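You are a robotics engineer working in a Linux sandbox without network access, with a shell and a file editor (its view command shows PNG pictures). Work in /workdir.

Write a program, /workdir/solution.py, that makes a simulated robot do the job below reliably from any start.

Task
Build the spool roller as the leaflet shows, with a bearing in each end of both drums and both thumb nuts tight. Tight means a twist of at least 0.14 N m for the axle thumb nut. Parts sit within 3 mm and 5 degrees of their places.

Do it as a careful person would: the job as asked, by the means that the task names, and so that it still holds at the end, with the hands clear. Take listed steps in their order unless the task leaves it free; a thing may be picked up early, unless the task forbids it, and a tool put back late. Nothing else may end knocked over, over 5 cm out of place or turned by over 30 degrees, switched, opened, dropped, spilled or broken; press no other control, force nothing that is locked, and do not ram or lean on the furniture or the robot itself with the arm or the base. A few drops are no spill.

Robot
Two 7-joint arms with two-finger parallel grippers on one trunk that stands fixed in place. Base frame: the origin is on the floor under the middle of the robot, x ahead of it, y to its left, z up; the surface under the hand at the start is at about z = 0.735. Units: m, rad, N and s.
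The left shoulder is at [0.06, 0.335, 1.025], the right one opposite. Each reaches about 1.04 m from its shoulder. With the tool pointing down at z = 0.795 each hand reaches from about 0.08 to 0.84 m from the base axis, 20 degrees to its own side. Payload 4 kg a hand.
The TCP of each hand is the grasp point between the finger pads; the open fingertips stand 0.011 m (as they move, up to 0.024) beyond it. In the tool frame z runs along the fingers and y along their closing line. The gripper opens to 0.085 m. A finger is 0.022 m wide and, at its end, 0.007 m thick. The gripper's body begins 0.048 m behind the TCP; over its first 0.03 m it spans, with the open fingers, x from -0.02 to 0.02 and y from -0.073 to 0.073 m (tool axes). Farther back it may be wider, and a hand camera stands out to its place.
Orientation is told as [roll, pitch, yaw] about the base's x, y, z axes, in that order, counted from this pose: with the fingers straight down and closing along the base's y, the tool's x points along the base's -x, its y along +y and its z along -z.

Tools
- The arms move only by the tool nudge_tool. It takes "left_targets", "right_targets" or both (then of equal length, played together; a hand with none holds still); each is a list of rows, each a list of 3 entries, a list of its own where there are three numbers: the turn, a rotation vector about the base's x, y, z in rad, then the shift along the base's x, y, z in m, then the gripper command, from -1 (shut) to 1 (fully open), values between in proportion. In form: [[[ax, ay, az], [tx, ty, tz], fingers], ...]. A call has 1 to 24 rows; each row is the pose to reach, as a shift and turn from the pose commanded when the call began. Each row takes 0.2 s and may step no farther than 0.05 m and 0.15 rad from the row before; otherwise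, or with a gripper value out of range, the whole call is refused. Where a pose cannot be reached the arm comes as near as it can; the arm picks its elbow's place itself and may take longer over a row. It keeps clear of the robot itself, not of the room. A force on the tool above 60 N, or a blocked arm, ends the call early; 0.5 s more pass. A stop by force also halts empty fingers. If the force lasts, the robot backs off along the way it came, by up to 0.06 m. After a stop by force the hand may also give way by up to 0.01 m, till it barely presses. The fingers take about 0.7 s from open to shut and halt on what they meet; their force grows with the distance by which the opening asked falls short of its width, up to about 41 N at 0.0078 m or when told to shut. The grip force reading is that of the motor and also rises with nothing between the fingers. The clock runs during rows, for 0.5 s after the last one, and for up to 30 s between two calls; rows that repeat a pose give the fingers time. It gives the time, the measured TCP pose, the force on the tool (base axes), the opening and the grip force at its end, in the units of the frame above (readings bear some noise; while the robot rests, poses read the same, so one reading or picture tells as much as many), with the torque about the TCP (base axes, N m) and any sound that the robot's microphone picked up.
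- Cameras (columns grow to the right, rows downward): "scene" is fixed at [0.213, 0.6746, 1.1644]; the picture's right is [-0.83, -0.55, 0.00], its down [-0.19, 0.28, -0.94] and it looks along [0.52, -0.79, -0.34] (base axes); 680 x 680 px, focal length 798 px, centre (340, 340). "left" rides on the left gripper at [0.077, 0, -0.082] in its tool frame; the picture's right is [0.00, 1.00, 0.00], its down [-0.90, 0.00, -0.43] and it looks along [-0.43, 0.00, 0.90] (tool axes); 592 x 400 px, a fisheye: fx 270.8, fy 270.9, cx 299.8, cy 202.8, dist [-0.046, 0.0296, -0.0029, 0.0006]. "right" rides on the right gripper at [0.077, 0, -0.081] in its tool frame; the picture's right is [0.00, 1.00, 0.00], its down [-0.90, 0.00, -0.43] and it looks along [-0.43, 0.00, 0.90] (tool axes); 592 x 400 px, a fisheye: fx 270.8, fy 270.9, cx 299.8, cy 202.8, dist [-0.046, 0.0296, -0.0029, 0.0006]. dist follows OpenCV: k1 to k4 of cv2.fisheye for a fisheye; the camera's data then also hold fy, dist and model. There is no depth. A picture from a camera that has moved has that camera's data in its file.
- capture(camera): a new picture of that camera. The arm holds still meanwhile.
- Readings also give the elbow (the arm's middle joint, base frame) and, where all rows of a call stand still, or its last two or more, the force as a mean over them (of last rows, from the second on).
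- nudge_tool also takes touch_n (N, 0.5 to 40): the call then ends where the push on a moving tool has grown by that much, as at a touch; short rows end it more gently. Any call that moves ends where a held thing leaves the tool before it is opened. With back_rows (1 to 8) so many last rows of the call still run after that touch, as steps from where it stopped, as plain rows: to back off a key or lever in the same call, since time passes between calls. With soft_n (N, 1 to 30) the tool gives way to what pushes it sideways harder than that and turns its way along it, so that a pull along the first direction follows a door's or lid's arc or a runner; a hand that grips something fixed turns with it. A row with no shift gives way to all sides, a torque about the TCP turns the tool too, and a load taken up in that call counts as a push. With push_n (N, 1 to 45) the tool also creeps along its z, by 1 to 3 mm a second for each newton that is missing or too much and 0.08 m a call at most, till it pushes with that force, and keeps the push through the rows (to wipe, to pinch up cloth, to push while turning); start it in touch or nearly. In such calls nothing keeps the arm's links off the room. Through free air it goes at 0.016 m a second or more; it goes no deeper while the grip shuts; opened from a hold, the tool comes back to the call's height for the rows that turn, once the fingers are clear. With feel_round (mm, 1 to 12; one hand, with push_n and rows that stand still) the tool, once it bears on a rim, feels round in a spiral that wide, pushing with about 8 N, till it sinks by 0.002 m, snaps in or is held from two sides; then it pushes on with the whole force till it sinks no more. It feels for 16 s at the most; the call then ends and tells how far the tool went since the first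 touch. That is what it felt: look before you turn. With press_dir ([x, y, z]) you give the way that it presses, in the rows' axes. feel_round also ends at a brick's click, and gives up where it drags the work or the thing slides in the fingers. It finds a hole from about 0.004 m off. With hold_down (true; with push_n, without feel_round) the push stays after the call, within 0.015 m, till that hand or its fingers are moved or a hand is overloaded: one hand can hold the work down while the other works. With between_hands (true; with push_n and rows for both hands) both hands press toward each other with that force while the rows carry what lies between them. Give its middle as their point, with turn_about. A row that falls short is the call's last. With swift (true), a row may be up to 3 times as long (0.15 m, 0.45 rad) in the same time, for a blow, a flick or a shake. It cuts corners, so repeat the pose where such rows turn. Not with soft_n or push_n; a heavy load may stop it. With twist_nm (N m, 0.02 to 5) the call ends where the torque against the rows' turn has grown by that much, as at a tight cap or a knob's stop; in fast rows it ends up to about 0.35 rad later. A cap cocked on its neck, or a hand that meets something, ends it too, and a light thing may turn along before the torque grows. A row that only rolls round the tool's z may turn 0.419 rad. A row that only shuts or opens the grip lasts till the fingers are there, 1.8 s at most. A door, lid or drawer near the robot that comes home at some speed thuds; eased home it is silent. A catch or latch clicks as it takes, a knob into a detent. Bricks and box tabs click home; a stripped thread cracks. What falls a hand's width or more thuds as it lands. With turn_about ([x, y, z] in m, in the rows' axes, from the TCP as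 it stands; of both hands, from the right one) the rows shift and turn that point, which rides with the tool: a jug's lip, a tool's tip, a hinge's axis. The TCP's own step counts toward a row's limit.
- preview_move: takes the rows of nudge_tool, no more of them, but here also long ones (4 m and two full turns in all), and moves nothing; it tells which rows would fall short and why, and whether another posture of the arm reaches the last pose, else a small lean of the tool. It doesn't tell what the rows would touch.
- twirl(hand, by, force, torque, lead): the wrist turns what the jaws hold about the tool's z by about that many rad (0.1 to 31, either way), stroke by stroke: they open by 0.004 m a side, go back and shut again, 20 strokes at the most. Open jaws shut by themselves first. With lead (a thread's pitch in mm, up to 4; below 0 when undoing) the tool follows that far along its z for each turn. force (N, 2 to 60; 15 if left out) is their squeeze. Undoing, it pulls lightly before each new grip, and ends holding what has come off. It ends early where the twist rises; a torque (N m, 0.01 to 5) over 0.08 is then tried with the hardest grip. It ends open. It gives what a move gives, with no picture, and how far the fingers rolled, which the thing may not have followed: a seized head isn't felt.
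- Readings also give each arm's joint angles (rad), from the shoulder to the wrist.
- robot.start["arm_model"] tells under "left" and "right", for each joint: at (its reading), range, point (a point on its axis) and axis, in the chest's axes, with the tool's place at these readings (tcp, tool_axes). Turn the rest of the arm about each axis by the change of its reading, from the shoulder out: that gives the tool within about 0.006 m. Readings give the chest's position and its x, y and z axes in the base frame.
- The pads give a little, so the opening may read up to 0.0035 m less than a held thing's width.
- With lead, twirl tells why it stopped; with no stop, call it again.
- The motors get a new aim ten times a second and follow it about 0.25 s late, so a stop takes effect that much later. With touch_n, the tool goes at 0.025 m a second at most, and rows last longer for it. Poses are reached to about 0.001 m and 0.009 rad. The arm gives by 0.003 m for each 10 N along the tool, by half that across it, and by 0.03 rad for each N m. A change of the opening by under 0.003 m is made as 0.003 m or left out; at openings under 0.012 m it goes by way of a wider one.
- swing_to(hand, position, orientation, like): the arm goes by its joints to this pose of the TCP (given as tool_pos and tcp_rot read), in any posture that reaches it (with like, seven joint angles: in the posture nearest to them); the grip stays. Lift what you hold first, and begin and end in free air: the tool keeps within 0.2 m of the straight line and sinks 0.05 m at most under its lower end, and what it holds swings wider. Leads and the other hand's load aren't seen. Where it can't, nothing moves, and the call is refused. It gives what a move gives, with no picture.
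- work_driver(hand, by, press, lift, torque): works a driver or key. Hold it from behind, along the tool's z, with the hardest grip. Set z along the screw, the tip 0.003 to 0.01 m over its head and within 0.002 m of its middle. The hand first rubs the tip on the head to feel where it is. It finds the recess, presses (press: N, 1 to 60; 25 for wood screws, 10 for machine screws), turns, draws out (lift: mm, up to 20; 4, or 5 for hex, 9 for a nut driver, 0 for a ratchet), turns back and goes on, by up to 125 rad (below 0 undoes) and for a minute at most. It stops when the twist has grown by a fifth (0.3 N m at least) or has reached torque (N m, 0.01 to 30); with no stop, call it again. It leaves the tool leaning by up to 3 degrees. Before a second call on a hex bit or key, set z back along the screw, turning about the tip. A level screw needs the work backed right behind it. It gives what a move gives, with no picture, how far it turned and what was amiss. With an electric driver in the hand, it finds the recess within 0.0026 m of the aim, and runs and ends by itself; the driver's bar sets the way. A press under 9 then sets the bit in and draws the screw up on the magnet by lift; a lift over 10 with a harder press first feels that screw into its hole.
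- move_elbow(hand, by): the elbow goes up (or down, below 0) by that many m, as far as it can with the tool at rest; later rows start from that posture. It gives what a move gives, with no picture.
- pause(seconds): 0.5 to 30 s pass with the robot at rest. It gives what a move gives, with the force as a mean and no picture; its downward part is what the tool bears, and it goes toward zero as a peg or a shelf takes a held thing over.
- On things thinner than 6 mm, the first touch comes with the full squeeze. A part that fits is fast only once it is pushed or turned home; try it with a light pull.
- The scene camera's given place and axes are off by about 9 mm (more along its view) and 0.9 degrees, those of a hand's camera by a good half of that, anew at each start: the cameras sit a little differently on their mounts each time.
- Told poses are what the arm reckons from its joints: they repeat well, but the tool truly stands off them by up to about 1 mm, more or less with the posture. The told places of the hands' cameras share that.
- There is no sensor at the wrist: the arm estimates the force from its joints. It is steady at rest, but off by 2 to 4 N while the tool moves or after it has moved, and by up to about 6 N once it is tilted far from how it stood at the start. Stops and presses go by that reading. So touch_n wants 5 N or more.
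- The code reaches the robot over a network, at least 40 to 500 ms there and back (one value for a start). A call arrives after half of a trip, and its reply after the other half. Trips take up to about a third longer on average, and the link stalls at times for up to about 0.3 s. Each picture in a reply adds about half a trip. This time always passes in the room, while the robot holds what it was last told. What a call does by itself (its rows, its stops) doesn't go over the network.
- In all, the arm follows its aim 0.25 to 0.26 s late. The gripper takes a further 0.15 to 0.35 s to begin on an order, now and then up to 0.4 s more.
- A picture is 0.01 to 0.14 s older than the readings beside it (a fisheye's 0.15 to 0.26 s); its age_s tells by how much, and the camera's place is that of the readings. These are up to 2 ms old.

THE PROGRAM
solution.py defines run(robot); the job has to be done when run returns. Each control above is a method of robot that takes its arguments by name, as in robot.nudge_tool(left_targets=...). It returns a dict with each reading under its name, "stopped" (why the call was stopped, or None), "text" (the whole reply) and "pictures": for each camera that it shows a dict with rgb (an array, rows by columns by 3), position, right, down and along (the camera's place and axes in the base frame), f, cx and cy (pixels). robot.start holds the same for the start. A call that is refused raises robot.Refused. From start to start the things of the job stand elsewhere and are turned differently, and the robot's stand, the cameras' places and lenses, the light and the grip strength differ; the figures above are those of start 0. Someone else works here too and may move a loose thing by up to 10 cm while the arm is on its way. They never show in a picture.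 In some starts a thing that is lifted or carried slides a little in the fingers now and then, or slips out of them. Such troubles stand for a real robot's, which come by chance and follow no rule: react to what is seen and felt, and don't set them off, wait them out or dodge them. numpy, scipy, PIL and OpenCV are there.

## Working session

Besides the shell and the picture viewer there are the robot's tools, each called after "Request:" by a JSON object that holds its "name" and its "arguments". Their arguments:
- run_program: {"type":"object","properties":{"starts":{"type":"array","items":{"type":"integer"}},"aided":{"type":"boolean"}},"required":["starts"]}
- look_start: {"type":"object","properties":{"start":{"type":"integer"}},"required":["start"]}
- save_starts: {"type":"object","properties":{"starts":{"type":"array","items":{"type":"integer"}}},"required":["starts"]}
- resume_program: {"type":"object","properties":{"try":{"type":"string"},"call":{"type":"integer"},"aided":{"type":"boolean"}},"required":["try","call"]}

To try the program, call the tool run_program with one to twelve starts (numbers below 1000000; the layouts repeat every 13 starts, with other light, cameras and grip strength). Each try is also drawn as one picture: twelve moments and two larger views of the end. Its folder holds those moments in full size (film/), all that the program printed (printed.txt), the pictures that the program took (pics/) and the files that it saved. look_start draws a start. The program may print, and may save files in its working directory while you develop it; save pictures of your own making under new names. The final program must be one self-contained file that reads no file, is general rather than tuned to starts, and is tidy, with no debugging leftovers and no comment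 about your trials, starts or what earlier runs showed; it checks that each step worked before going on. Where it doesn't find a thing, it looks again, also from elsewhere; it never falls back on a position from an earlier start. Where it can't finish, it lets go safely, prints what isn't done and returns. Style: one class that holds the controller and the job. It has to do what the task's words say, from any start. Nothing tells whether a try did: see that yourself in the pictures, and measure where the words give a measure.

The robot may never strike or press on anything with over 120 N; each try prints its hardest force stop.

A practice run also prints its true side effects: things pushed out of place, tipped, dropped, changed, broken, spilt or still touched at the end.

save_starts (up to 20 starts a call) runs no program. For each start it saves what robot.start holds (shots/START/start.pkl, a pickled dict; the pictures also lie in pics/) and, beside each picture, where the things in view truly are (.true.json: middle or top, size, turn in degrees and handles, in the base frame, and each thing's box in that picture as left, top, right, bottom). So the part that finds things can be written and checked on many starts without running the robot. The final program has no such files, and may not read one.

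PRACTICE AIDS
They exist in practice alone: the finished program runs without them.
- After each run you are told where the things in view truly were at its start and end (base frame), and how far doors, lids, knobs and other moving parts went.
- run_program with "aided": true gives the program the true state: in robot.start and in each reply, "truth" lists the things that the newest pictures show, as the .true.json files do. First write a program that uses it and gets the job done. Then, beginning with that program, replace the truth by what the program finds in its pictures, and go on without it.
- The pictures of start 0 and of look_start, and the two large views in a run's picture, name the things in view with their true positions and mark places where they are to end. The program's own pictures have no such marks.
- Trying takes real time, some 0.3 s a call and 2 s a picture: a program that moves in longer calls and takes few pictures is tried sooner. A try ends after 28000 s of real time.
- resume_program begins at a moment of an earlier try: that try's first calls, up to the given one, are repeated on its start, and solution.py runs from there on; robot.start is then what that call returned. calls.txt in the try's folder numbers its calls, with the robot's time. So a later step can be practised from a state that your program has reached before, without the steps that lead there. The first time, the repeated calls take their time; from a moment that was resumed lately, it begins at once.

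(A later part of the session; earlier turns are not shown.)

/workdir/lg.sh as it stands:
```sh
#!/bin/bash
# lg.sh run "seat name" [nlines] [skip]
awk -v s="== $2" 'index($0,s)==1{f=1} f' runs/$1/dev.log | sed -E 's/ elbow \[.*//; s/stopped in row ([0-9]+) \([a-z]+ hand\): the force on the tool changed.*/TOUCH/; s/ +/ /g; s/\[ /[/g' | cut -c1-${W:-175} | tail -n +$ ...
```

Request:
{"name": "run_program", "arguments": {"starts": [13,17,19,20], "aided": true}}

```text
start 13: the program ran to its end; ended at 922 s after 520 calls; force stops 0; side effects: none; picture: runs/017_start13/film.png
truly, at the start (base frame, m): drum bearing middle [0.635, 0.155, 0.756], turned -90.0 degrees; roller drum middle [0.652, 0.312, 0.783], turned 20.0 degrees; drum bearing middle [0.655, 0.215, 0.756], turned -90.0 degrees; drum bearing middle [0.635, -0.115, 0.756], turned -90.0 degrees; roller drum middle [0.782, -0.252, 0.783], turned 103.0 degrees; drum bearing middle [0.655, -0.175, 0.756], turned -90.0 degrees; loose cheek middle [0.786, 0.02, 0.758], turned -90.0 degrees; axle thumb nut middle [0.593, 0.132, 0.753], turned 152.0 degrees; axle thumb nut middle [0.546, -0.079, 0.747], turned -108.0 degrees
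truly, at the end (base frame, m): roller drum middle [0.669, 0.071, 0.791], turned 21.0 degrees; roller drum middle [0.663, -0.029, 0.791], turned 99.0 degrees; loose cheek middle [0.662, 0.021, 0.832], turned -93.0 degrees; axle thumb nut middle [0.669, 0.07, 0.844], turned -69.0 degrees; axle thumb nut middle [0.663, -0.029, 0.844], turned 9.0 degrees
lower bearing 1: in place
lower bearing 2: in place
drum 1: in place
drum 2: in place
upper bearing 1: in place
upper bearing 2: in place
loose cheek: the loose cheek had stuck on its axle
loose cheek: in place
thumb nut 1: in place
thumb nut 2: in place
The spool roller is built.

start 17: the program ran to its end; ended at 1471 s after 782 calls; force stops 0; side effects: none; picture: runs/017_start17/film.png
truly, at the start (base frame, m): drum bearing middle [0.765, -0.205, 0.756], turned 90.0 degrees; roller drum middle [0.59, -0.293, 0.783], turned -139.0 degrees; drum bearing middle [0.745, -0.265, 0.756], turned 90.0 degrees; drum bearing middle [0.765, 0.065, 0.756], turned 90.0 degrees; roller drum middle [0.62, 0.125, 0.783], turned -31.0 degrees; drum bearing middle [0.745, 0.125, 0.756], turned 90.0 degrees; loose cheek middle [0.614, -0.07, 0.758], turned 90.0 degrees; axle thumb nut middle [0.842, -0.205, 0.753], turned -102.0 degrees; axle thumb nut middle [0.69, 0.052, 0.753], turned 90.0 degrees; leaflet middle [0.44, -0.07, 0.868], turned 90.0 degrees; spool roller kit board middle [0.695, -0.07, 0.746], turned 90.0 degrees; axle cheek middle [0.734, -0.07, 0.794], turned 90.0 degrees
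truly, at the end (base frame, m): roller drum middle [0.728, -0.118, 0.791], turned -143.0 degrees; roller drum middle [0.731, -0.018, 0.791], turned -30.0 degrees; loose cheek middle [0.734, -0.068, 0.832], turned 87.0 degrees; axle thumb nut middle [0.64, 0.12, 0.753], turned -172.0 degrees; axle thumb nut middle [0.728, -0.118, 0.844], turned 155.0 degrees; leaflet middle [0.44, -0.07, 0.868], turned 90.0 degrees; spool roller kit board middle [0.695, -0.07, 0.746], turned 90.0 degrees; axle cheek middle [0.734, -0.068, 0.794], turned 87.0 degrees
lower bearing 1: in place
lower bearing 2: in place
drum 1: in place
drum 2: in place
upper bearing 1: in place
upper bearing 2: in place
loose cheek: in place
thumb nut 1: in place
thumb nut 2: the nut met something as it was put down
thumb nut 2: the nut met something as it was put down
thumb nut 2: the nut can't be brought to its place in this grip
thumb nut 2: the nut slipped out of the left hand
thumb nut 2: the nut can't be brought to its place in this grip
thumb nut 2: the nut met something as it was put down
thumb nut 2: the nut met something as it was put down
thumb nut 2: the nut slipped out of the left hand
thumb nut 2: the nut can't be brought to its place in this grip
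thumb nut 2: the nut met something as it was put down
gave up on the thumb nut 2
Not done: thumb nut 2

start 19: the program ran to its end; ended at 1097 s after 581 calls; force stops 0; side effects: none; picture: runs/017_start19/film.png
truly, at the start (base frame, m): drum bearing middle [0.635, 0.155, 0.756], turned -90.0 degrees; roller drum middle [0.801, 0.174, 0.783], turned 90.0 degrees; drum bearing middle [0.655, 0.215, 0.756], turned -90.0 degrees; drum bearing middle [0.635, -0.115, 0.756], turned -90.0 degrees; roller drum middle [0.65, -0.239, 0.783], turned 69.0 degrees; drum bearing middle [0.655, -0.175, 0.756], turned -90.0 degrees; loose cheek middle [0.786, 0.02, 0.758], turned -90.0 degrees; axle thumb nut middle [0.578, 0.142, 0.753], turned -110.0 degrees; axle thumb nut middle [0.524, -0.05, 0.742], turned -164.0 degrees; axle cheek middle [0.666, 0.02, 0.794], turned -90.0 degrees; spool roller kit board middle [0.705, 0.02, 0.746], turned -90.0 degrees
truly, at the end (base frame, m): roller drum middle [0.676, 0.066, 0.791], turned 81.0 degrees; roller drum middle [0.663, -0.033, 0.791], turned 67.0 degrees; loose cheek middle [0.666, 0.018, 0.832], turned -98.0 degrees; axle thumb nut middle [0.676, 0.067, 0.844], turned 27.0 degrees; axle thumb nut middle [0.663, -0.032, 0.844], turned -66.0 degrees
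lower bearing 1: in place
lower bearing 2: in place
drum 1: in place
drum 2: in place
upper bearing 1: in place
upper bearing 2: in place
loose cheek: in place
thumb nut 1: in place
thumb nut 2: in place
The spool roller is built.

start 20: the program ran to its end; ended at 1127 s after 569 calls; force stops 0; side effects: none; picture: runs/017_start20/film.png
truly, at the start (base frame, m): drum bearing middle [0.635, 0.155, 0.756], turned -90.0 degrees; roller drum middle [0.785, 0.256, 0.783], turned 131.0 degrees; drum bearing middle [0.655, 0.215, 0.756], turned -90.0 degrees; drum bearing middle [0.635, -0.115, 0.756], turned -90.0 degrees; roller drum middle [0.652, -0.247, 0.783], turned -118.0 degrees; drum bearing middle [0.655, -0.175, 0.756], turned -90.0 degrees; loose cheek middle [0.786, 0.02, 0.758], turned -90.0 degrees; axle thumb nut middle [0.687, 0.134, 0.753], turned -78.0 degrees; axle thumb nut middle [0.541, -0.069, 0.747], turned 100.0 degrees; axle cheek middle [0.666, 0.02, 0.794], turned -90.0 degrees; spool roller kit board middle [0.705, 0.02, 0.746], turned -90.0 degrees
truly, at the end (base frame, m): roller drum middle [0.679, 0.07, 0.791], turned 123.0 degrees; roller drum middle [0.661, -0.028, 0.791], turned -113.0 degrees; loose cheek middle [0.667, 0.022, 0.832], turned -101.0 degrees; axle thumb nut middle [0.68, 0.07, 0.844], turned 11.0 degrees; axle thumb nut middle [0.661, -0.029, 0.844], turned 172.0 degrees
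lower bearing 1: in place
lower bearing 2: in place
drum 1: in place
drum 2: in place
upper bearing 1: in place
upper bearing 2: in place
loose cheek: in place
thumb nut 1: in place
thumb nut 2: in place
The spool roller is built.
```

View /workdir/start0/pics/000_scene.png

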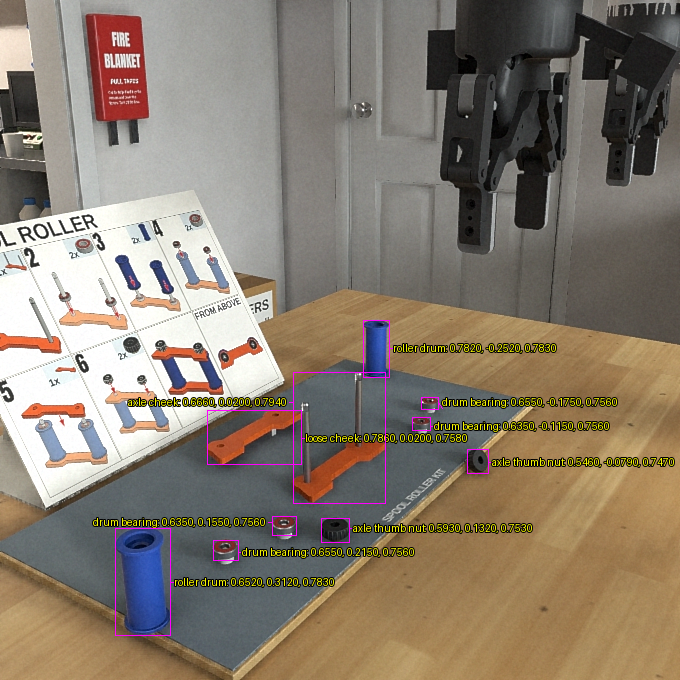

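```bash
cd /workdir && W=200 ./lg.sh 017_start17 "thumb nut 2" 70; grep -h -A1 UNW runs/017_*/dev.log | cut -c1-200
```

```text
== thumb nut 2
 stroke left 20 32 -88
 691.0 go l [0.5997 0.4095 0.9798] az -10 tilt 15 err [-0.3 -0.5 -0.2] 0.007 w 56.2 f 0 F [1.5, -1.4, 1.0] Tz 0.04 
 693.4 go r [0.6691 -0.2513 0.8959] az 15 tilt 37 err [0.6 -0.4 -0.7] 0.003 w 39.6 f 0 F [-1.4, -0.1, -1.8] Tz 0.06 
 look #63 right (watch)
 696.4 go r [0.5995 -0.4093 0.9804] az 10 tilt 15 err [-0.5 0.7 0.4] 0.011 w 39.6 f 0 F [-2.5, 2.6, 0.6] Tz -0.07 
 699.7 go l [0.7158 -0.0778 0.8948] az -45 tilt 37 err [0.8 -0.8 0.4] 0.009 w 56.2 f 0 F [1.3, -1.4, 0.9] Tz -0.15 
 look #64 left (watch)
 adopt nut match 0.93 at [0.8422 -0.2044 0.753 ] lean 0.0 yaw 6.7 TRUE err [0.2 0.6 0. ] tilt 0 yaw -102.0
 plan 0.0s None
 plan 0.3s nut right cost 0.32 [0.8343 -0.2066 0.7736] az 15 tilt 30 point [-2. 0. 20.]
 706.4 go l [0.6003 0.4089 0.9789] az -10 tilt 15 err [0.3 -1.1 -1.1] 0.003 w 56.2 f 0 F [2.2, -0.9, 0.2] Tz 0.14 
 708.9 go r [0.8345 -0.2066 0.885 ] az 15 tilt 30 err [0.2 -0. 0. ] 0.007 w 39.6 f 0 F [-3.1, 0.5, -1.3] Tz -0.10 
 look #65 right (pick)
 measure nut match 0.69 at [0.8419 -0.2044 0.753 ] lean 0.0 yaw 15.0 moved [-0.4 0. 0. ] [-0. -0. 0.] TRUE err [-0.1 0.6 0. ] tilt 0 yaw -102.0
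 711.8 pick r [0.834 -0.2063 0.8849] az 15 tilt 30 err [0.1 0.3 0. ] 0.006 w 39.6 f 0 F [-2.5, 0.7, -1.1] Tz -0.11 
 715.6 approach r [0.8338 -0.2062 0.8094] az 15 tilt 30 err [-0.1 0.4 0.8] 0.006 w 39.6 f 0 F [-3.6, 0.6, -1.0] Tz 0.27 
 look #66 right (pick)
 measure nut match 0.69 at [0.8416 -0.2045 0.753 ] lean 0.0 yaw 15.0 moved [-0.3 -0.1 0. ] [0. 0. 0.] TRUE err [-0.4 0.5 0. ] tilt 0 yaw -102.0
 717.8 pick r [0.8339 -0.2062 0.8099] az 15 tilt 30 err [0.3 0.4 0.1] 0.006 w 39.6 f 0 F [-3.6, 1.5, -0.5] Tz 0.09 
 719.9 approach r [0.8337 -0.2063 0.7732] az 15 tilt 30 err [0.1 0.3 -0.4] 0.010 w 39.6 f 0 F [-2.3, 0.8, 1.1] Tz 0.10 
 721.1 set_finge r [0.8337 -0.2063 0.7733] az 15 tilt 30 err [0.1 0.3 -0.3] 0.010 w 24.8 f 28 F [-2.3, 0.9, 1.3] Tz 0.09 
 726.3 rise r [0.8331 -0.2065 0.8869] az 15 tilt 30 err [-0.5 0.1 -0.4] 0.010 w 24.8 f 28 F [-2.8, 0.2, 0.1] Tz -0.05 
 729.2 go r [0.612 0.0364 0.8867] az 30 tilt 30 err [-0.8 0.2 -0.6] 0.003 w 24.8 f 28 F [-1.6, 1.0, -0.7] Tz 0.01 
 734.8 set_down r [0.6127 0.0367 0.7729] az 30 tilt 30 err [-0.1 0.5 1.1] 0.003 w 24.8 f 28 F [-2.6, 1.7, 1.1] Tz 0.05 TOUCH
 736.0 set_finge r [0.6126 0.0367 0.7729] az 30 tilt 30 err [-0.1 0. 0. ] 0.000 w 36.7 f 0 F [-2.7, 1.6, 0.6] Tz 0.03 
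 741.1 rise r [0.6128 0.0362 0.8855] az 30 tilt 30 err [0.1 -0.5 0. ] 0.000 w 36.7 f 0 F [-2.9, 2.0, -0.5] Tz -0.25 
 743.2 go r [0.5736 -0.1335 0.8972] az 75 tilt 37 err [0.3 -0.1 0.6] 0.006 w 39.6 f 0 F [-2.8, 0.9, -1.1] Tz -0.28 
 look #67 right (watch)
 750.7 go r [0.5993 -0.4098 0.9808] az 10 tilt 15 err [-0.7 0.2 0.8] 0.007 w 39.6 f 0 F [-1.4, 0.4, 0.8] Tz 0.08 
 753.9 go l [0.5736 0.2143 0.8936] az -75 tilt 37 err [0.3 0. -0.8] 0.003 w 56.2 f 0 F [1.9, -0.3, 0.3] Tz -0.21 
 look #68 left (watch)
 adopt nut match 0.91 at [0.6201 0.0408 0.753 ] lean 0.0 yaw -1.6 TRUE err [0.1 0.8 0. ] tilt 0 yaw -86.0
 plan 0.0s None
 plan 0.4s nut left cost 0.01 [0.6201 0.0408 0.7742] az -30 tilt 0 point [0. 0. 19.]
 758.6 go l [0.6201 0.041 0.8825] az -30 tilt -0 err [-0. 0.2 -0. ] 0.011 w 40.7 f 0 F [1.7, 0.3, 0.7] Tz 0.19 
 look #69 left (pick)
 measure nut match 0.86 at [0.6208 0.0404 0.753 ] lean 0.0 yaw -30.0 moved [0.7 -0.4 0. ] [0. 0. 0.] TRUE err [0.8 0.4 0. ] tilt 0 yaw -86.0
 763.1 pick l [0.6206 0.0405 0.8824] az -30 tilt 0 err [-0.2 0.1 0. ] 0.004 w 40.7 f 0 F [-0.5, -1.0, 1.9] Tz 0.04 
 766.6 approach l [0.6203 0.0403 0.8093] az -30 tilt 0 err [-0.5 -0.1 0. ] 0.004 w 40.7 f 0 F [2.3, 0.7, -0.5] Tz 0.10 
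 look #70 left (pick)
 measure nut match 0.80 at [0.6206 0.0404 0.753 ] lean 0.0 yaw -30.0 moved [-0.2 -0. 0. ] [0. 0. 0.] TRUE err [0.6 0.4 0. ] tilt 0 yaw -86.0
 768.8 pick l [0.6203 0.0404 0.8093] az -30 tilt 0 err [-0.3 0. -0.1] 0.005 w 40.7 f 0 F [2.6, 0.6, 1.4] Tz 0.03 
 771.0 approach l [0.6208 0.0404 0.7738] az -30 tilt 0 err [0.2 0. -0.5] 0.005 w 40.7 f 0 F [0.4, -0.4, 2.0] Tz 0.02 
 772.5 set_finge l [0.6208 0.0404 0.7738] az -30 tilt 0 err [0.2 0. -0.5] 0.005 w 24.8 f 28 F [0.6, -0.1, 1.4] Tz 0.02 
 777.6 rise l [0.6207 0.0409 0.8882] az -30 tilt 0 err [0.1 0.5 0.4] 0.005 w 24.8 f 28 F [0.5, -0.6, -2.9] Tz -0.06 
 778.6 go l [0.6196 0.0799 0.8881] az -30 tilt -0 err [-0.6 -0.1 0.3] 0.008 w 24.8 f 28 F [0.3, -0.5, 0.9] Tz -0.06 
 784.2 set_down l [0.6203 0.0798 0.774 ] az -30 tilt -0 err [0.1 -0.2 2.2] 0.008 w 24.8 f 28 F [1.2, -0.4, 2.7] Tz 0.09 TOUCH
 785.5 set_finge l [0.6203 0.0798 0.7739] az -30 tilt -0 err [0. 0. -0.1] 0.000 w 36.7 f 0 F [1.1, -0.6, 2.0] Tz 0.09 
 790.5 rise l [0.6202 0.0799 0.883 ] az -30 tilt -0 err [-0.1 0.1 -0.1] 0.002 w 36.7 f 0 F [1.4, 1.8, -1.0] Tz -0.05 
 793.1 go l [0.5999 0.4103 0.9802] az -10 tilt 15 err [-0.1 0.3 0.2] 0.005 w 39.6 f 0 F [3.1, -4.0, 2.7] Tz 0.20 
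 795.5 go r [0.5729 -0.0934 0.8969] az 75 tilt 37 err [-0.5 0.7 0.3] 0.009 w 39.6 f 0 F [-3.0, 2.2, -0.1] Tz -0.20 
 look #71 right (watch)
 799.4 go r [0.5999 -0.41 0.9806] az 10 tilt 15 err [-0.1 -0. 0.6] 0.002 w 39.6 f 0 F [-2.4, 2.3, -0.3] Tz -0.04 
 802.0 go l [0.5733 0.2543 0.8968] az -75 tilt 37 err [-0.1 0.7 0.2] 0.006 w 39.6 f 0 F [-1.1, -0.8, -1.7] Tz 0.02 
 look #72 left (watch)
 adopt nut match 0.92 at [0.6192 0.0797 0.753 ] lean 0.0 yaw 0.6 TRUE err [0.2 -0.3 0. ] tilt 0 yaw -86.0
 plan 0.0s None
 plan 0.3s nut left cost 0.01 [0.6192 0.0797 0.7742] az -30 tilt 0 point [0. 0. 19.]
 806.4 go l [0.6195 0.0793 0.8831] az -30 tilt -0 err [0.3 -0.4 0.6] 0.007 w 39.6 f 0 F [0.6, -0.3, 1.3] Tz 0.00 
 look #73 left (pick)
 measure nut match 0.86 at [0.6198 0.0793 0.753 ] lean 0.0 yaw -30.0 moved [0.7 -0.4 0. ] [0. 0. -0.] TRUE err [0.8 -0.7 0. ] tilt 0 yaw -86.0
 808.6 pick l [0.6202 0.0798 0.8823] az -30 tilt -0 err [0.4 0.5 0.1] 0.004 w 39.6 f 0 F [1.9, -0.1, 0.7] Tz -0.03 
 812.3 approach l [0.6199 0.0799 0.8095] az -30 tilt 0 err [0.1 0.6 0.2] 0.004 w 39.6 f 0 F [0.5, 0.1, 0.4] Tz 0.11 
 look #74 left (pick)
 measure nut match 0.83 at [0.6197 0.0795 0.753 ] lean 0.0 yaw -30.0 moved [-0.2 0.2 0. ] [-0. 0. 0.] TRUE err [0.7 -0.5 0. ] tilt 0 yaw -86.0
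 814.4 pick l [0.6198 0.0798 0.8097] az -30 tilt 0 err [0.1 0.3 -0.2] 0.005 w 39.6 f 0 F [0.5, 0.1, 0.2] Tz 0.12 
 816.5 approach l [0.62 0.0794 0.7738] az -30 tilt 0 err [0.3 -0.1 -0.5] 0.004 w 39.6 f 0 F [-0.3, -1.4, 1.7] Tz 0.20 
 817.9 set_finge l [0.6199 0.0794 0.7739] az -30 tilt 0 err [0.2 -0.1 -0.4] 0.005 w 24.8 f 28 F [-0.5, -1.5, 1.5] Tz 0.20 
 823.1 rise l [0.6197 0.08 0.8878] az -30 tilt -0 err [0. 0.5 -0.1] 0.006 w 24.8 f 28 F [0.9, 0.2, -2.1] Tz -0.04 
    UNWIND right [0.325, 0.529, 0.829, 1.559, 2.536, -1.044, -2.314]
  1360.9 unwind    r [ 0.4698 -0.2997  1.15  ] az 10 tilt 15 err [-0.2  0.3  0. ] 0.007 w 56.5 f 0 F [-2.3, 0.6, -0.4] Tz 0.13  
    UNWOUND [ 0.4706 -0.2997  1.1497] az -0 tilt 0 [0.07, 0.234, 0.002, 1.258, -0.002, 1.648, -0.075] None
  1376.7 go        r [ 0.5986 -0.4103  0.9788] az 10 tilt 15 err [-1.4 -0.3 -1.2] 0.007 w 56.5 f 0 F [-1.6, 0.3, -2.1] Tz 0.12  
--
    UNWIND left [1.669, 0.988, 1.009, 1.731, -3.081, -0.356, 1.861]
   768.9 unwind    l [0.4707 0.2986 1.1495] az 7 tilt 50 err [ 0.7 -1.4 -0.5] 0.007 w 40.4 f 0 F [4.3, 1.9, -2.8] Tz -0.18  
    UNWOUND [0.4696 0.3004 1.15  ] az 0 tilt 0 [0.093, 0.232, 0.031, 1.258, -0.007, 1.649, -0.065] None
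   783.1 go        l [ 0.5221 -0.0701  0.8836] az 7 tilt 50 err [0.6 1.1 0.7] 0.005 w 40.4 f 0 F [1.0, 0.0, -3.3] Tz -0.03  
--
    UNWIND left [0.164, 0.48, 0.559, 1.545, 2.693, -0.988, -2.447]
  1110.8 unwind    l [0.4703 0.2998 1.1496] az -10 tilt 15 err [ 0.3 -0.2 -0.4] 0.007 w 56.0 f 0 F [1.9, 1.3, -2.6] Tz -0.21  
    UNWOUND [0.4702 0.3006 1.1495] az 0 tilt 0 [0.017, 0.234, -0.068, 1.258, 0.014, 1.646, -0.086] None
  1126.9 go        l [0.5999 0.409  0.9807] az -10 tilt 15 err [-0.1 -1.   0.7] 0.007 w 56.0 f 0 F [0.8, -0.3, -0.5] Tz -0.03  
```

```bash
cd /workdir && W=170 ./lg.sh 017_start17 "thumb nut 2" 400 70 | grep -E "PRINT|set_down|rise|plan|held|\(no\)|lower|set_fing|adopt" | head -90
```

```text
 828.7 set_down l [0.6205 0.0795 0.795 ] az -30 tilt 0 err [0.3 -0.4 23.1] 0.002 w 24.8 f 28 F [0.7, 0.9, 0.0] Tz 0.04 TOUCH
PRINT thumb nut 2: the nut met something as it was put down
 833.1 rise l [0.62 0.0795 0.8883] az -30 tilt 0 err [-0.5 0. 0.4] 0.002 w 24.8 f 28 F [2.4, -0.1, -1.2] Tz -0.07 
 835.6 set_down l [0.6202 0.0802 0.8704] az -30 tilt 0 err [-0. 0.3 98.5] 0.002 w 24.8 f 28 F [0.7, 0.6, -2.6] Tz -0.04 TOUCH
PRINT thumb nut 2: the nut met something as it was put down
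 837.0 rise l [0.6204 0.0798 0.8878] az -30 tilt 0 err [0.2 -0.4 -0.1] 0.002 w 24.8 f 28 F [1.1, 1.2, -0.3] Tz 0.06 
 843.6 set_down l [0.6196 0.0797 0.7739] az -30 tilt 0 err [-0.6 -0.2 2. ] 0.001 w 24.8 f 27 F [-0.4, 0.5, 0.1] Tz 0.23 TOUCH
 844.9 set_finge l [0.6195 0.0797 0.7739] az -30 tilt 0 err [-0.1 0. 0. ] 0.000 w 36.7 f 0 F [-1.0, 0.5, -0.4] Tz 0.23 
 849.8 rise l [0.6196 0.0801 0.8829] az -30 tilt 0 err [0. 0.4 0. ] 0.001 w 36.7 f 0 F [-0.2, -1.3, -1.1] Tz -0.09 
 adopt nut match 0.94 at [0.6182 0.0797 0.753 ] lean 0.0 yaw 2.1 TRUE err [-0.8 -0.3 0. ] tilt 0 yaw -86.0
 adopt axle cheek match 0.83 at [0.73 -0.068 0.7495] lean 0.0 yaw 87.7 TRUE err [-0. -0.2 0. ] tilt 0 yaw 87.0
 adopt nut match 0.90 at [0.6186 0.0799 0.753 ] lean 0.0 yaw 3.0 TRUE err [-0.4 -0.1 0. ] tilt 0 yaw -86.0
 adopt nut match 0.91 at [0.6187 0.0798 0.753 ] lean 0.0 yaw -3.7 TRUE err [-0.3 -0.2 0. ] tilt 0 yaw -86.0
 plan 0.0s nut left cost 4.75 [0.6143 0.0823 0.7736] az -30 tilt 20 point [-1.5 0. 19. ]
 910.8 set_finge l [0.6146 0.0822 0.773 ] az -30 tilt 20 err [-0.2 -0.3 -0.6] 0.008 w 24.8 f 28 F [3.2, -1.5, -0.8] Tz 0.17 
 915.9 rise l [0.6149 0.0824 0.8869] az -30 tilt 20 err [0.1 -0.1 -0.1] 0.007 w 24.8 f 28 F [2.7, -0.2, -0.5] Tz -0.03 
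 937.6 set_finge r [0.7201 -0.1246 0.7929] az 45 tilt 50 err [-0.7 -0.6 0.7] 0.005 w 29.5 f 28 F [-2.2, 0.4, -0.4] Tz -0.21 
 held nut match 0.57 at [0.6891 -0.0007 0.866 ] lean 0.1 yaw 32.1 moved [-0.2 -0.4 0. ] [0.1 -0.1 -0. ] TRUE err [0.1 0.3 -1. ] tilt 2 yaw -23.0
 (no) nut match 0.55 at [0.6894 -0.0005 0.867 ] lean 0.1 yaw 32.1 moved [0.2 -0.3 1. ] [0. -0. -0.] TRUE err [0.4 0.5 0. ] tilt 2 yaw -23.0
PRINT thumb nut 2: the nut can't be brought to its place in this grip
 943.1 set_finge r [0.7202 -0.1246 0.7929] az 45 tilt 50 err [-0.6 -0.6 0.7] 0.005 w 56.9 f 0 F [-1.8, 0.6, -1.2] Tz -0.22 
 949.3 rise r [0.6454 -0.2001 0.8819] az 45 tilt 50 err [-0.5 -1.1 0.7] 0.006 w 56.9 f 0 F [-3.6, 2.4, -3.2] Tz -0.50 
 962.0 set_down l [0.6366 0.1169 0.773 ] az 30 tilt 19 err [0.6 -0.7 1.5] 0.006 w 24.8 f 28 F [1.1, -1.6, 1.2] Tz 0.17 TOUCH
 963.2 set_finge l [0.6366 0.1169 0.7729] az 30 tilt 19 err [0. 0. -0.1] 0.000 w 36.7 f 0 F [0.9, -1.6, 1.1] Tz 0.17 
 968.4 rise l [0.6356 0.1173 0.8855] az 30 tilt 19 err [-1. 0.4 0.3] 0.000 w 36.7 f 0 F [1.2, -0.1, -0.4] Tz 0.06 
 adopt nut match 0.94 at [0.6405 0.1194 0.753 ] lean 0.0 yaw -0.9 TRUE err [-0.5 0.4 0. ] tilt 0 yaw -25.0
 adopt nut match 0.92 at [0.6405 0.1193 0.753 ] lean 0.0 yaw -0.2 TRUE err [-0.5 0.3 0. ] tilt 0 yaw -25.0
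 plan 0.0s nut left cost 4.78 [0.6356 0.1206 0.7736] az -15 tilt 20 point [-1.5 0. 19. ]
 1010.3 set_finge l [0.6359 0.1211 0.7733] az -15 tilt 20 err [-0.1 0.6 -0.3] 0.005 w 24.5 f 28 F [-0.6, -0.4, 1.0] Tz 0.18 
 1015.6 rise l [0.636 0.1202 0.8871] az -15 tilt 20 err [0. -0.3 -0.2] 0.007 w 24.5 f 28 F [0.9, -0.5, 0.4] Tz -0.12 
 1036.3 set_finge r [0.7209 -0.1245 0.7913] az 45 tilt 50 err [-0.1 -0.2 -0.9] 0.005 w 29.5 f 28 F [-3.9, 1.8, -1.1] Tz -0.34 
 1038.7 go l [0.6601 0.1169 0.9139] az 19 tilt 19 err [-25.1 119.9 26.6] 0.226 w 0.0 f 22 F [-0.4, -1.4, 0.8] Tz 0.09 stopped in row 8 (left hand): the held thing left th
PRINT thumb nut 2: the nut slipped out of the left hand
 1040.1 set_finge l [0.6602 0.1173 0.9141] az 19 tilt 19 err [0.1 0.4 0.2] 0.002 w 32.0 f 0 F [-0.4, -1.0, -0.1] Tz 0.03 
 1041.6 set_finge r [0.7207 -0.1239 0.7911] az 45 tilt 50 err [-0.3 0.4 -1.1] 0.005 w 56.5 f 0 F [-3.9, 1.6, -1.0] Tz -0.32 
 1047.7 rise r [0.6459 -0.1994 0.8803] az 45 tilt 50 err [-0.2 -0.1 -0.9] 0.004 w 56.5 f 0 F [-1.4, 1.2, -0.9] Tz -0.27 
 adopt nut match 0.91 at [0.6211 0.1637 0.753 ] lean 0.0 yaw -0.9 TRUE err [0.1 -0.3 0. ] tilt 0 yaw 119.0
 adopt nut match 0.91 at [0.6202 0.1638 0.753 ] lean 0.0 yaw -1.1 TRUE err [-0.8 -0.2 0. ] tilt 0 yaw 119.0
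 plan 0.0s nut left cost 4.72 [0.6153 0.1651 0.7736] az -15 tilt 20 point [-1.5 0. 19. ]
 1100.5 set_finge l [0.6157 0.1651 0.7733] az -15 tilt 20 err [-0.3 -0.2 -0.3] 0.003 w 24.1 f 28 F [0.9, -0.9, -0.6] Tz 0.20 
 1105.8 rise l [0.6158 0.165 0.887 ] az -15 tilt 20 err [-0.2 -0.3 -0.3] 0.004 w 24.1 f 28 F [1.4, -1.1, 0.5] Tz -0.02 
 1127.4 set_finge r [0.721 -0.1241 0.7929] az 45 tilt 50 err [0. -0. 0.7] 0.006 w 29.5 f 28 F [-4.1, 0.1, 0.7] Tz -0.34 
 held nut match 0.54 at [0.6897 -0.0008 0.8667] lean 0.1 yaw 31.9 moved [-0. -0.2 0. ] [0. 0. 0.] TRUE err [0.7 0.2 -0.3] tilt 1 yaw 166.0
 (no) nut match 0.56 at [0.6898 -0.0008 0.867 ] lean 0.1 yaw 31.9 moved [0.1 -0.2 0.3] [0. -0. 0.] TRUE err [0.8 0.2 0. ] tilt 1 yaw 166.0
PRINT thumb nut 2: the nut can't be brought to its place in this grip
 1133.2 set_finge r [0.7209 -0.1242 0.7917] az 45 tilt 50 err [-0.1 -0.1 -0.5] 0.006 w 56.5 f 0 F [-3.9, 0.5, -0.8] Tz -0.49 
 1139.3 rise r [0.6456 -0.1988 0.8811] az 45 tilt 50 err [-0.3 0.2 -0.1] 0.007 w 56.5 f 0 F [-2.9, 0.8, -1.4] Tz -0.32 
 1145.0 set_down l [0.6356 0.1174 0.8656] az 30 tilt 20 err [0. 0.1 93.8] 0.006 w 24.1 f 28 F [0.3, 0.2, 0.0] Tz 0.11 TOUCH
PRINT thumb nut 2: the nut met something as it was put down
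 1146.5 rise l [0.6354 0.1176 0.8878] az 30 tilt 20 err [-0.2 0.2 0.5] 0.002 w 24.1 f 28 F [1.1, -0.8, -0.8] Tz -0.03 
 1151.3 set_down l [0.6355 0.1173 0.8203] az 30 tilt 20 err [-0.1 -0. 48.5] 0.007 w 24.1 f 28 F [0.2, 0.3, 0.2] Tz 0.02 TOUCH
PRINT thumb nut 2: the nut met something as it was put down
 1154.6 rise l [0.6353 0.1172 0.8872] az 30 tilt 20 err [-0.2 -0.1 -0.2] 0.000 w 24.1 f 28 F [2.4, 0.2, -1.6] Tz 0.03 
 1161.1 set_down l [0.6355 0.1175 0.773 ] az 30 tilt 20 err [-0.1 0.2 1.2] 0.003 w 24.1 f 28 F [0.2, 1.9, 1.2] Tz -0.02 TOUCH
 1162.3 set_finge l [0.6355 0.1175 0.773 ] az 30 tilt 20 err [0. 0. 0.] 0.000 w 36.4 f 0 F [-0.2, 1.8, 1.0] Tz -0.02 
 1167.5 rise l [0.6359 0.1174 0.8859] az 30 tilt 20 err [0.4 -0.1 0.5] 0.002 w 36.4 f 0 F [0.7, 0.0, -0.4] Tz -0.06 
 adopt nut match 0.94 at [0.6396 0.1206 0.753 ] lean 0.0 yaw -5.4 TRUE err [-0.4 0.6 0. ] tilt 0 yaw 164.0
 adopt nut match 0.92 at [0.6393 0.1205 0.753 ] lean 0.0 yaw -1.6 TRUE err [-0.7 0.5 0. ] tilt 0 yaw 164.0
 plan 0.0s None
 plan 0.2s nut left cost 0.01 [0.6393 0.1205 0.7742] az -15 tilt 0 point [0. 0. 19.]
 1210.0 set_finge l [0.6405 0.1202 0.774 ] az -15 tilt -0 err [0.3 -0.1 -0.3] 0.003 w 24.8 f 28 F [-3.3, -0.5, 0.7] Tz 0.04 
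 1215.2 rise l [0.6403 0.1206 0.8883] az -15 tilt -0 err [0.1 0.3 0.3] 0.003 w 24.8 f 28 F [2.2, 0.2, 1.3] Tz -0.05 
 1221.4 set_down l [0.6415 0.1198 0.7737] az -15 tilt -0 err [1.2 -0.1 1.7] 0.000 w 24.8 f 28 F [0.9, -0.8, 3.8] Tz 0.04 
 1222.6 set_finge l [0.641 0.1201 0.7718] az -15 tilt -0 err [0.7 0.2 -0.2] 0.000 w 36.7 f 0 F [0.7, 0.6, -0.8] Tz 0.05 
 1227.7 rise l [0.6406 0.1199 0.8833] az -15 tilt -0 err [0.3 0. 0.4] 0.002 w 36.7 f 0 F [1.7, -0.9, 0.0] Tz -0.06 
 adopt nut match 0.94 at [0.6404 0.1203 0.753 ] lean 0.0 yaw 5.6 TRUE err [-0.6 0.3 0. ] tilt 0 yaw 165.0
 plan 0.0s None
 plan 0.3s nut left cost 0.01 [0.6404 0.1203 0.7742] az -15 tilt 0 point [0. 0. 19.]
 1256.0 set_finge l [0.6412 0.12 0.7743] az -15 tilt -0 err [-0.1 0.3 0. ] 0.009 w 24.8 f 28 F [0.1, 0.9, -0.3] Tz 0.03 
 1258.4 rise l [0.6411 0.1197 0.823 ] az -15 tilt -0 err [-0.2 0. -65.3] 0.009 w 0.0 f 22 F [1.0, -0.1, 0.0] Tz -0.04 stopped in row 2 (left hand): the held thing left th
PRINT thumb nut 2: the nut slipped out of the left hand
 1259.8 set_finge l [0.6412 0.1198 0.823 ] az -15 tilt -0 err [0.1 0.1 0. ] 0.000 w 32.0 f 0 F [1.2, 0.0, 0.1] Tz -0.04 
 1262.8 rise l [0.6407 0.1201 0.8833] az -15 tilt -0 err [-0.4 0.4 -0.2] 0.000 w 32.0 f 0 F [1.3, -1.1, -1.4] Tz -0.14 
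 adopt axle cheek match 0.83 at [0.7299 -0.0673 0.7495] lean 0.0 yaw 87.8 TRUE err [-0.1 0.5 0. ] tilt 0 yaw 87.0
 adopt nut match 0.93 at [0.6414 0.1206 0.753 ] lean 0.0 yaw -4.3 TRUE err [0.4 0.6 0. ] tilt 0 yaw 142.0
 adopt nut match 0.91 at [0.641 0.1206 0.753 ] lean 0.0 yaw -2.4 TRUE err [0. 0.6 0. ] tilt 0 yaw 142.0
 plan 0.0s nut left cost 4.71 [0.6361 0.1219 0.7736] az -15 tilt 20 point [-1.5 0. 19. ]
 1319.6 set_finge l [0.6367 0.1222 0.7733] az -15 tilt 20 err [0. 0.6 -0.3] 0.000 w 24.8 f 28 F [0.5, 1.7, 0.9] Tz -0.11 
 1325.0 rise l [0.6372 0.122 0.8873] az -15 tilt 20 err [0.5 0.4 0. ] 0.000 w 24.8 f 28 F [1.3, 1.1, -1.7] Tz -0.19 
 1343.4 set_finge r [0.7206 -0.1245 0.7927] az 45 tilt 50 err [-0.5 0.1 0.5] 0.003 w 29.5 f 28 F [-2.7, 0.0, -0.5] Tz -0.15 
 held nut match 0.52 at [0.6897 -0.0004 0.8671] lean 0.3 yaw 32.2 moved [-0.3 0.1 0. ] [0. -0. -0.] TRUE err [0.7 -0.4 0.1] tilt 1 yaw -170.0
 (no) nut match 0.55 at [0.6898 -0.0003 0.8677] lean 0.2 yaw 32.2 moved [-0.1 0.2 0.5] [0. -0. -0.] TRUE err [0.8 -0.3 0.7] tilt 1 yaw -170.0
PRINT thumb nut 2: the nut can't be brought to its place in this grip
 1349.3 set_finge r [0.7205 -0.1246 0.7927] az 45 tilt 50 err [-0.6 -0. 0.5] 0.003 w 56.5 f 0 F [-2.6, 0.0, -1.0] Tz -0.16 
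 1355.5 rise r [0.6457 -0.1996 0.8811] az 45 tilt 50 err [-0.4 -0.1 -0.1] 0.003 w 56.5 f 0 F [-2.0, 1.3, -1.4] Tz -0.23 
 1383.9 set_down l [0.6356 0.1176 0.773 ] az 30 tilt 20 err [0.1 -0.1 1.7] 0.003 w 24.5 f 28 F [0.7, -0.7, 1.4] Tz 0.07 TOUCH
 1385.1 set_finge l [0.6356 0.1177 0.7729] az 30 tilt 20 err [0. 0.1 -0.1] 0.000 w 36.4 f 0 F [1.0, -0.8, 1.1] Tz 0.08 
 1390.2 rise l [0.6348 0.1177 0.8856] az 30 tilt 20 err [-0.8 0.1 0.4] 0.000 w 36.4 f 0 F [3.0, 1.5, 0.2] Tz 0.05 
 adopt nut match 0.93 at [0.6394 0.1205 0.753 ] lean 0.0 yaw -2.0 TRUE err [-0.6 0.5 0. ] tilt 0 yaw -172.0
 adopt nut match 0.92 at [0.6397 0.1205 0.753 ] lean 0.0 yaw 1.4 TRUE err [-0.3 0.5 0. ] tilt 0 yaw -172.0
```

```bash
cd /workdir && W=190 ./lg.sh 017_start13 "loose cheek" 60 | tail -n +12
```

```text
 334.6 set_finge l [0.7864 0.0326 0.7735] az -90 tilt 45 err [-0.6 -0.4 -0.2] 0.002 w 22.4 f 21 F [-0.6, -1.3, -0.4] Tz 0.25 
 339.7 rise l [0.7869 0.0328 0.8852] az -90 tilt 45 err [-0.1 -0.2 -0.5] 0.002 w 22.4 f 22 F [-2.5, -2.8, -0.4] Tz 0.22 
 342.3 go l [0.6266 0.0495 0.8863] az -91 tilt 45 err [1. -0.5 0.6] 0.005 w 22.4 f 21 F [-0.8, -0.1, -1.3] Tz 0.17 
 look #38 left (sight)
 measure axle cheek match 0.87 at [0.6702 0.0201 0.7495] lean 0.0 yaw -91.6 moved [0.2 0.2 0. ] [0. 0. -0.1] TRUE err [0.2 -0.7 0. ] tilt 0 yaw -91.0
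 held loose cheek match 0.89 at [0.629 0.0369 0.8713] lean 0.7 yaw -91.5 moved [-0.3 0.1 0. ] [-0.5 0. -0.1] TRUE err [-0. 0. 0.3] tilt 0 yaw -92.0
 (no) loose cheek match 0.90 at [0.6289 0.0368 0.8715] lean 0.2 yaw -91.4 moved [-0.4 0. 0.3] [0. -0. -0.] TRUE err [-0.1 -0.1 0.6] tilt 0 yaw -92.0
 345.4 go l [0.6669 0.0331 0.8855] az -92 tilt 45 err [-0.8 0.4 -0.3] 0.006 w 22.4 f 21 F [-0.8, -1.3, -0.5] Tz 0.06 
 346.9 lower_ont l [0.6662 0.0337 0.8637] az -92 tilt 45 err [-1.5 1. -0.9] 0.006 w 22.4 f 20 F [-0.5, -0.7, 1.4] Tz 0.26 
 348.7 lower_ont l [0.6679 0.0323 0.8505] az -91 tilt 44 err [-1.2 0.7 5.9] 0.005 w 22.4 f 21 F [-1.8, -1.3, 0.4] Tz 0.14 TOUCH
 349.9 set_finge l [0.668 0.0323 0.8504] az -91 tilt 44 err [0.1 0. -0.1] 0.000 w 33.8 f 0 F [-1.2, -1.5, 0.1] Tz 0.18 
 351.9 rise l [0.6679 0.0328 0.8857] az -91 tilt 44 err [0. 0.5 0.2] 0.002 w 33.8 f 0 F [-1.3, -1.9, 0.0] Tz 0.23 
 354.4 go l [0.5812 0.1752 0.8966] az -60 tilt 37 err [1. -0.8 0. ] 0.006 w 39.9 f 0 F [-1.3, -2.2, -0.2] Tz 0.34 
 look #39 left (watch)
 measure axle cheek match 0.85 at [0.6706 0.0195 0.7495] lean 0.0 yaw -91.3 moved [0.4 -0.7 0. ] [-0. -0. 0.3] TRUE err [0.6 -1.4 0. ] tilt 0 yaw -91.0
 358.2 go l [0.5991 0.4103 0.98 ] az -10 tilt 15 err [-0.9 0.3 0. ] 0.006 w 39.9 f 0 F [-1.5, -0.5, 0.5] Tz 0.13 
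 360.6 go r [0.5798 -0.1362 0.8967] az 60 tilt 37 err [-0.4 0.4 0.1] 0.002 w 39.5 f 0 F [-1.1, 1.8, -2.0] Tz -0.10 
 look #40 right (watch)
 measure axle cheek match 0.80 at [0.6701 0.0216 0.7495] lean 0.0 yaw -91.1 moved [-0.6 2.1 0. ] [0. -0. 0.1] TRUE err [0.1 0.7 0. ] tilt 0 yaw -91.0
 seat False loose cheek match 0.70 at [0.67 0.0216 0.8372] lean 0.2 yaw -91.4 moved [-0. -0. 4.7] [0.2 0. -0.3] TRUE err [-1. 1.7 2.2] tilt 3 yaw -91.0
 363.9 go r [0.6676 0.021 0.8859] az 30 tilt 30 err [-0.3 0.6 -0.4] 0.005 w 12.9 f 0 F [0.6, 1.3, -1.8] Tz 0.05 
 366.1 press_hom r [0.6693 0.0205 0.8652] az 30 tilt 30 err [1.4 0.1 8.9] 0.010 w 12.9 f 0 F [-0.4, 1.9, -0.1] Tz -0.02 TOUCH
 367.5 rise r [0.6682 0.02 0.8869] az 30 tilt 30 err [-1.1 -0.5 0.6] 0.008 w 12.9 f 0 F [0.2, 1.2, -2.0] Tz -0.10 
PRINT loose cheek: the loose cheek had stuck on its axle
 369.2 go r [0.5789 -0.1343 0.8973] az 60 tilt 36 err [-1.2 -0. 0.7] 0.009 w 39.5 f 0 F [0.7, 2.6, -1.6] Tz 0.04 
 look #41 right (watch)
 measure axle cheek match 0.77 at [0.6695 0.0217 0.7495] lean 0.0 yaw -91.1 moved [-0.6 0.1 -0. ] [-0. -0. 0.] TRUE err [-0.5 0.8 0. ] tilt 0 yaw -91.0
 seat True loose cheek match 0.88 at [0.6699 0.0213 0.8324] lean 0.0 yaw -91.0 moved [0.4 -0.4 -0.2] [0. -0. 0.1] TRUE err [-0.1 1.4 0.4] tilt 0 yaw -91.0
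PRINT loose cheek: in place
== thumb nut 1
 stroke left 0 127 -173
 372.2 go r [0.5452 -0.0415 0.8962] az 75 tilt 37 err [-0.5 0.6 -0.4] 0.006 w 39.5 f 0 F [-0.5, 1.5, 1.1] Tz -0.16 
 look #42 right (watch)
 376.2 go r [0.6008 -0.4097 0.9804] az 10 tilt 15 err [0.8 0.3 0.4] 0.008 w 39.5 f 0 F [-0.8, 2.3, -0.9] Tz 0.07 
 378.7 go l [0.5446 0.3062 0.8967] az -75 tilt 37 err [-1.1 0.6 0.1] 0.004 w 39.9 f 0 F [-0.9, -0.5, -0.9] Tz 0.17 
 look #43 left (watch)
 adopt nut match 0.89 at [0.5926 0.1317 0.753 ] lean 0.0 yaw -1.9 TRUE err [-0.4 -0.3 0. ] tilt 0 yaw 152.0
 383.1 go l [0.5472 0.1018 0.8958] az -90 tilt 37 err [0.8 1.5 -0.8] 0.010 w 39.9 f 0 F [-0.3, -1.8, -0.4] Tz 0.11 
 look #44 left (watch)
 388.0 go l [0.5998 0.4092 0.9808] az -10 tilt 15 err [-0.2 -0.8 0.8] 0.009 w 39.9 f 0 F [0.3, -0.6, 0.3] Tz -0.16 
 390.4 go r [0.5004 -0.2531 0.8978] az 75 tilt 37 err [0.6 0.5 1.2] 0.006 w 39.5 f 0 F [-1.1, 1.4, -0.6] Tz 0.00 
 look #45 right (watch)
 adopt nut match 0.78 at [0.5464 -0.0797 0.7477] lean 61.9 yaw 170.2 TRUE err [0.4 -0.7 0.7] tilt 61 yaw -108.0
 plan 0.0s nut left cost 3.14 [0.5926 0.1317 0.7742] az -15 tilt 0 point [0. 0. 19.]
 394.6 go r [0.5995 -0.4101 0.9788] az 10 tilt 15 err [-0.5 -0.1 -1.2] 0.004 w 39.5 f 0 F [1.8, 0.9, -0.1] Tz -0.03 
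 396.9 go l [0.5919 0.1312 0.8823] az -15 tilt -0 err [-0.7 -0.5 -0.2] 0.005 w 39.9 f 0 F [0.0, 1.0, -0.5] Tz 0.19 
 look #46 left (pick)
 measure nut match 0.86 at [0.593 0.1321 0.753 ] lean 0.0 yaw -15.0 moved [0.4 0.4 0. ] [0. -0. 0.] TRUE err [0. 0.1 0. ] tilt 0 yaw 152.0
 399.0 pick l [0.5931 0.1315 0.8829] az -15 tilt -0 err [0.1 -0.6 0.1] 0.005 w 39.9 f 0 F [-0.6, 0.4, -0.8] Tz -0.08 
```

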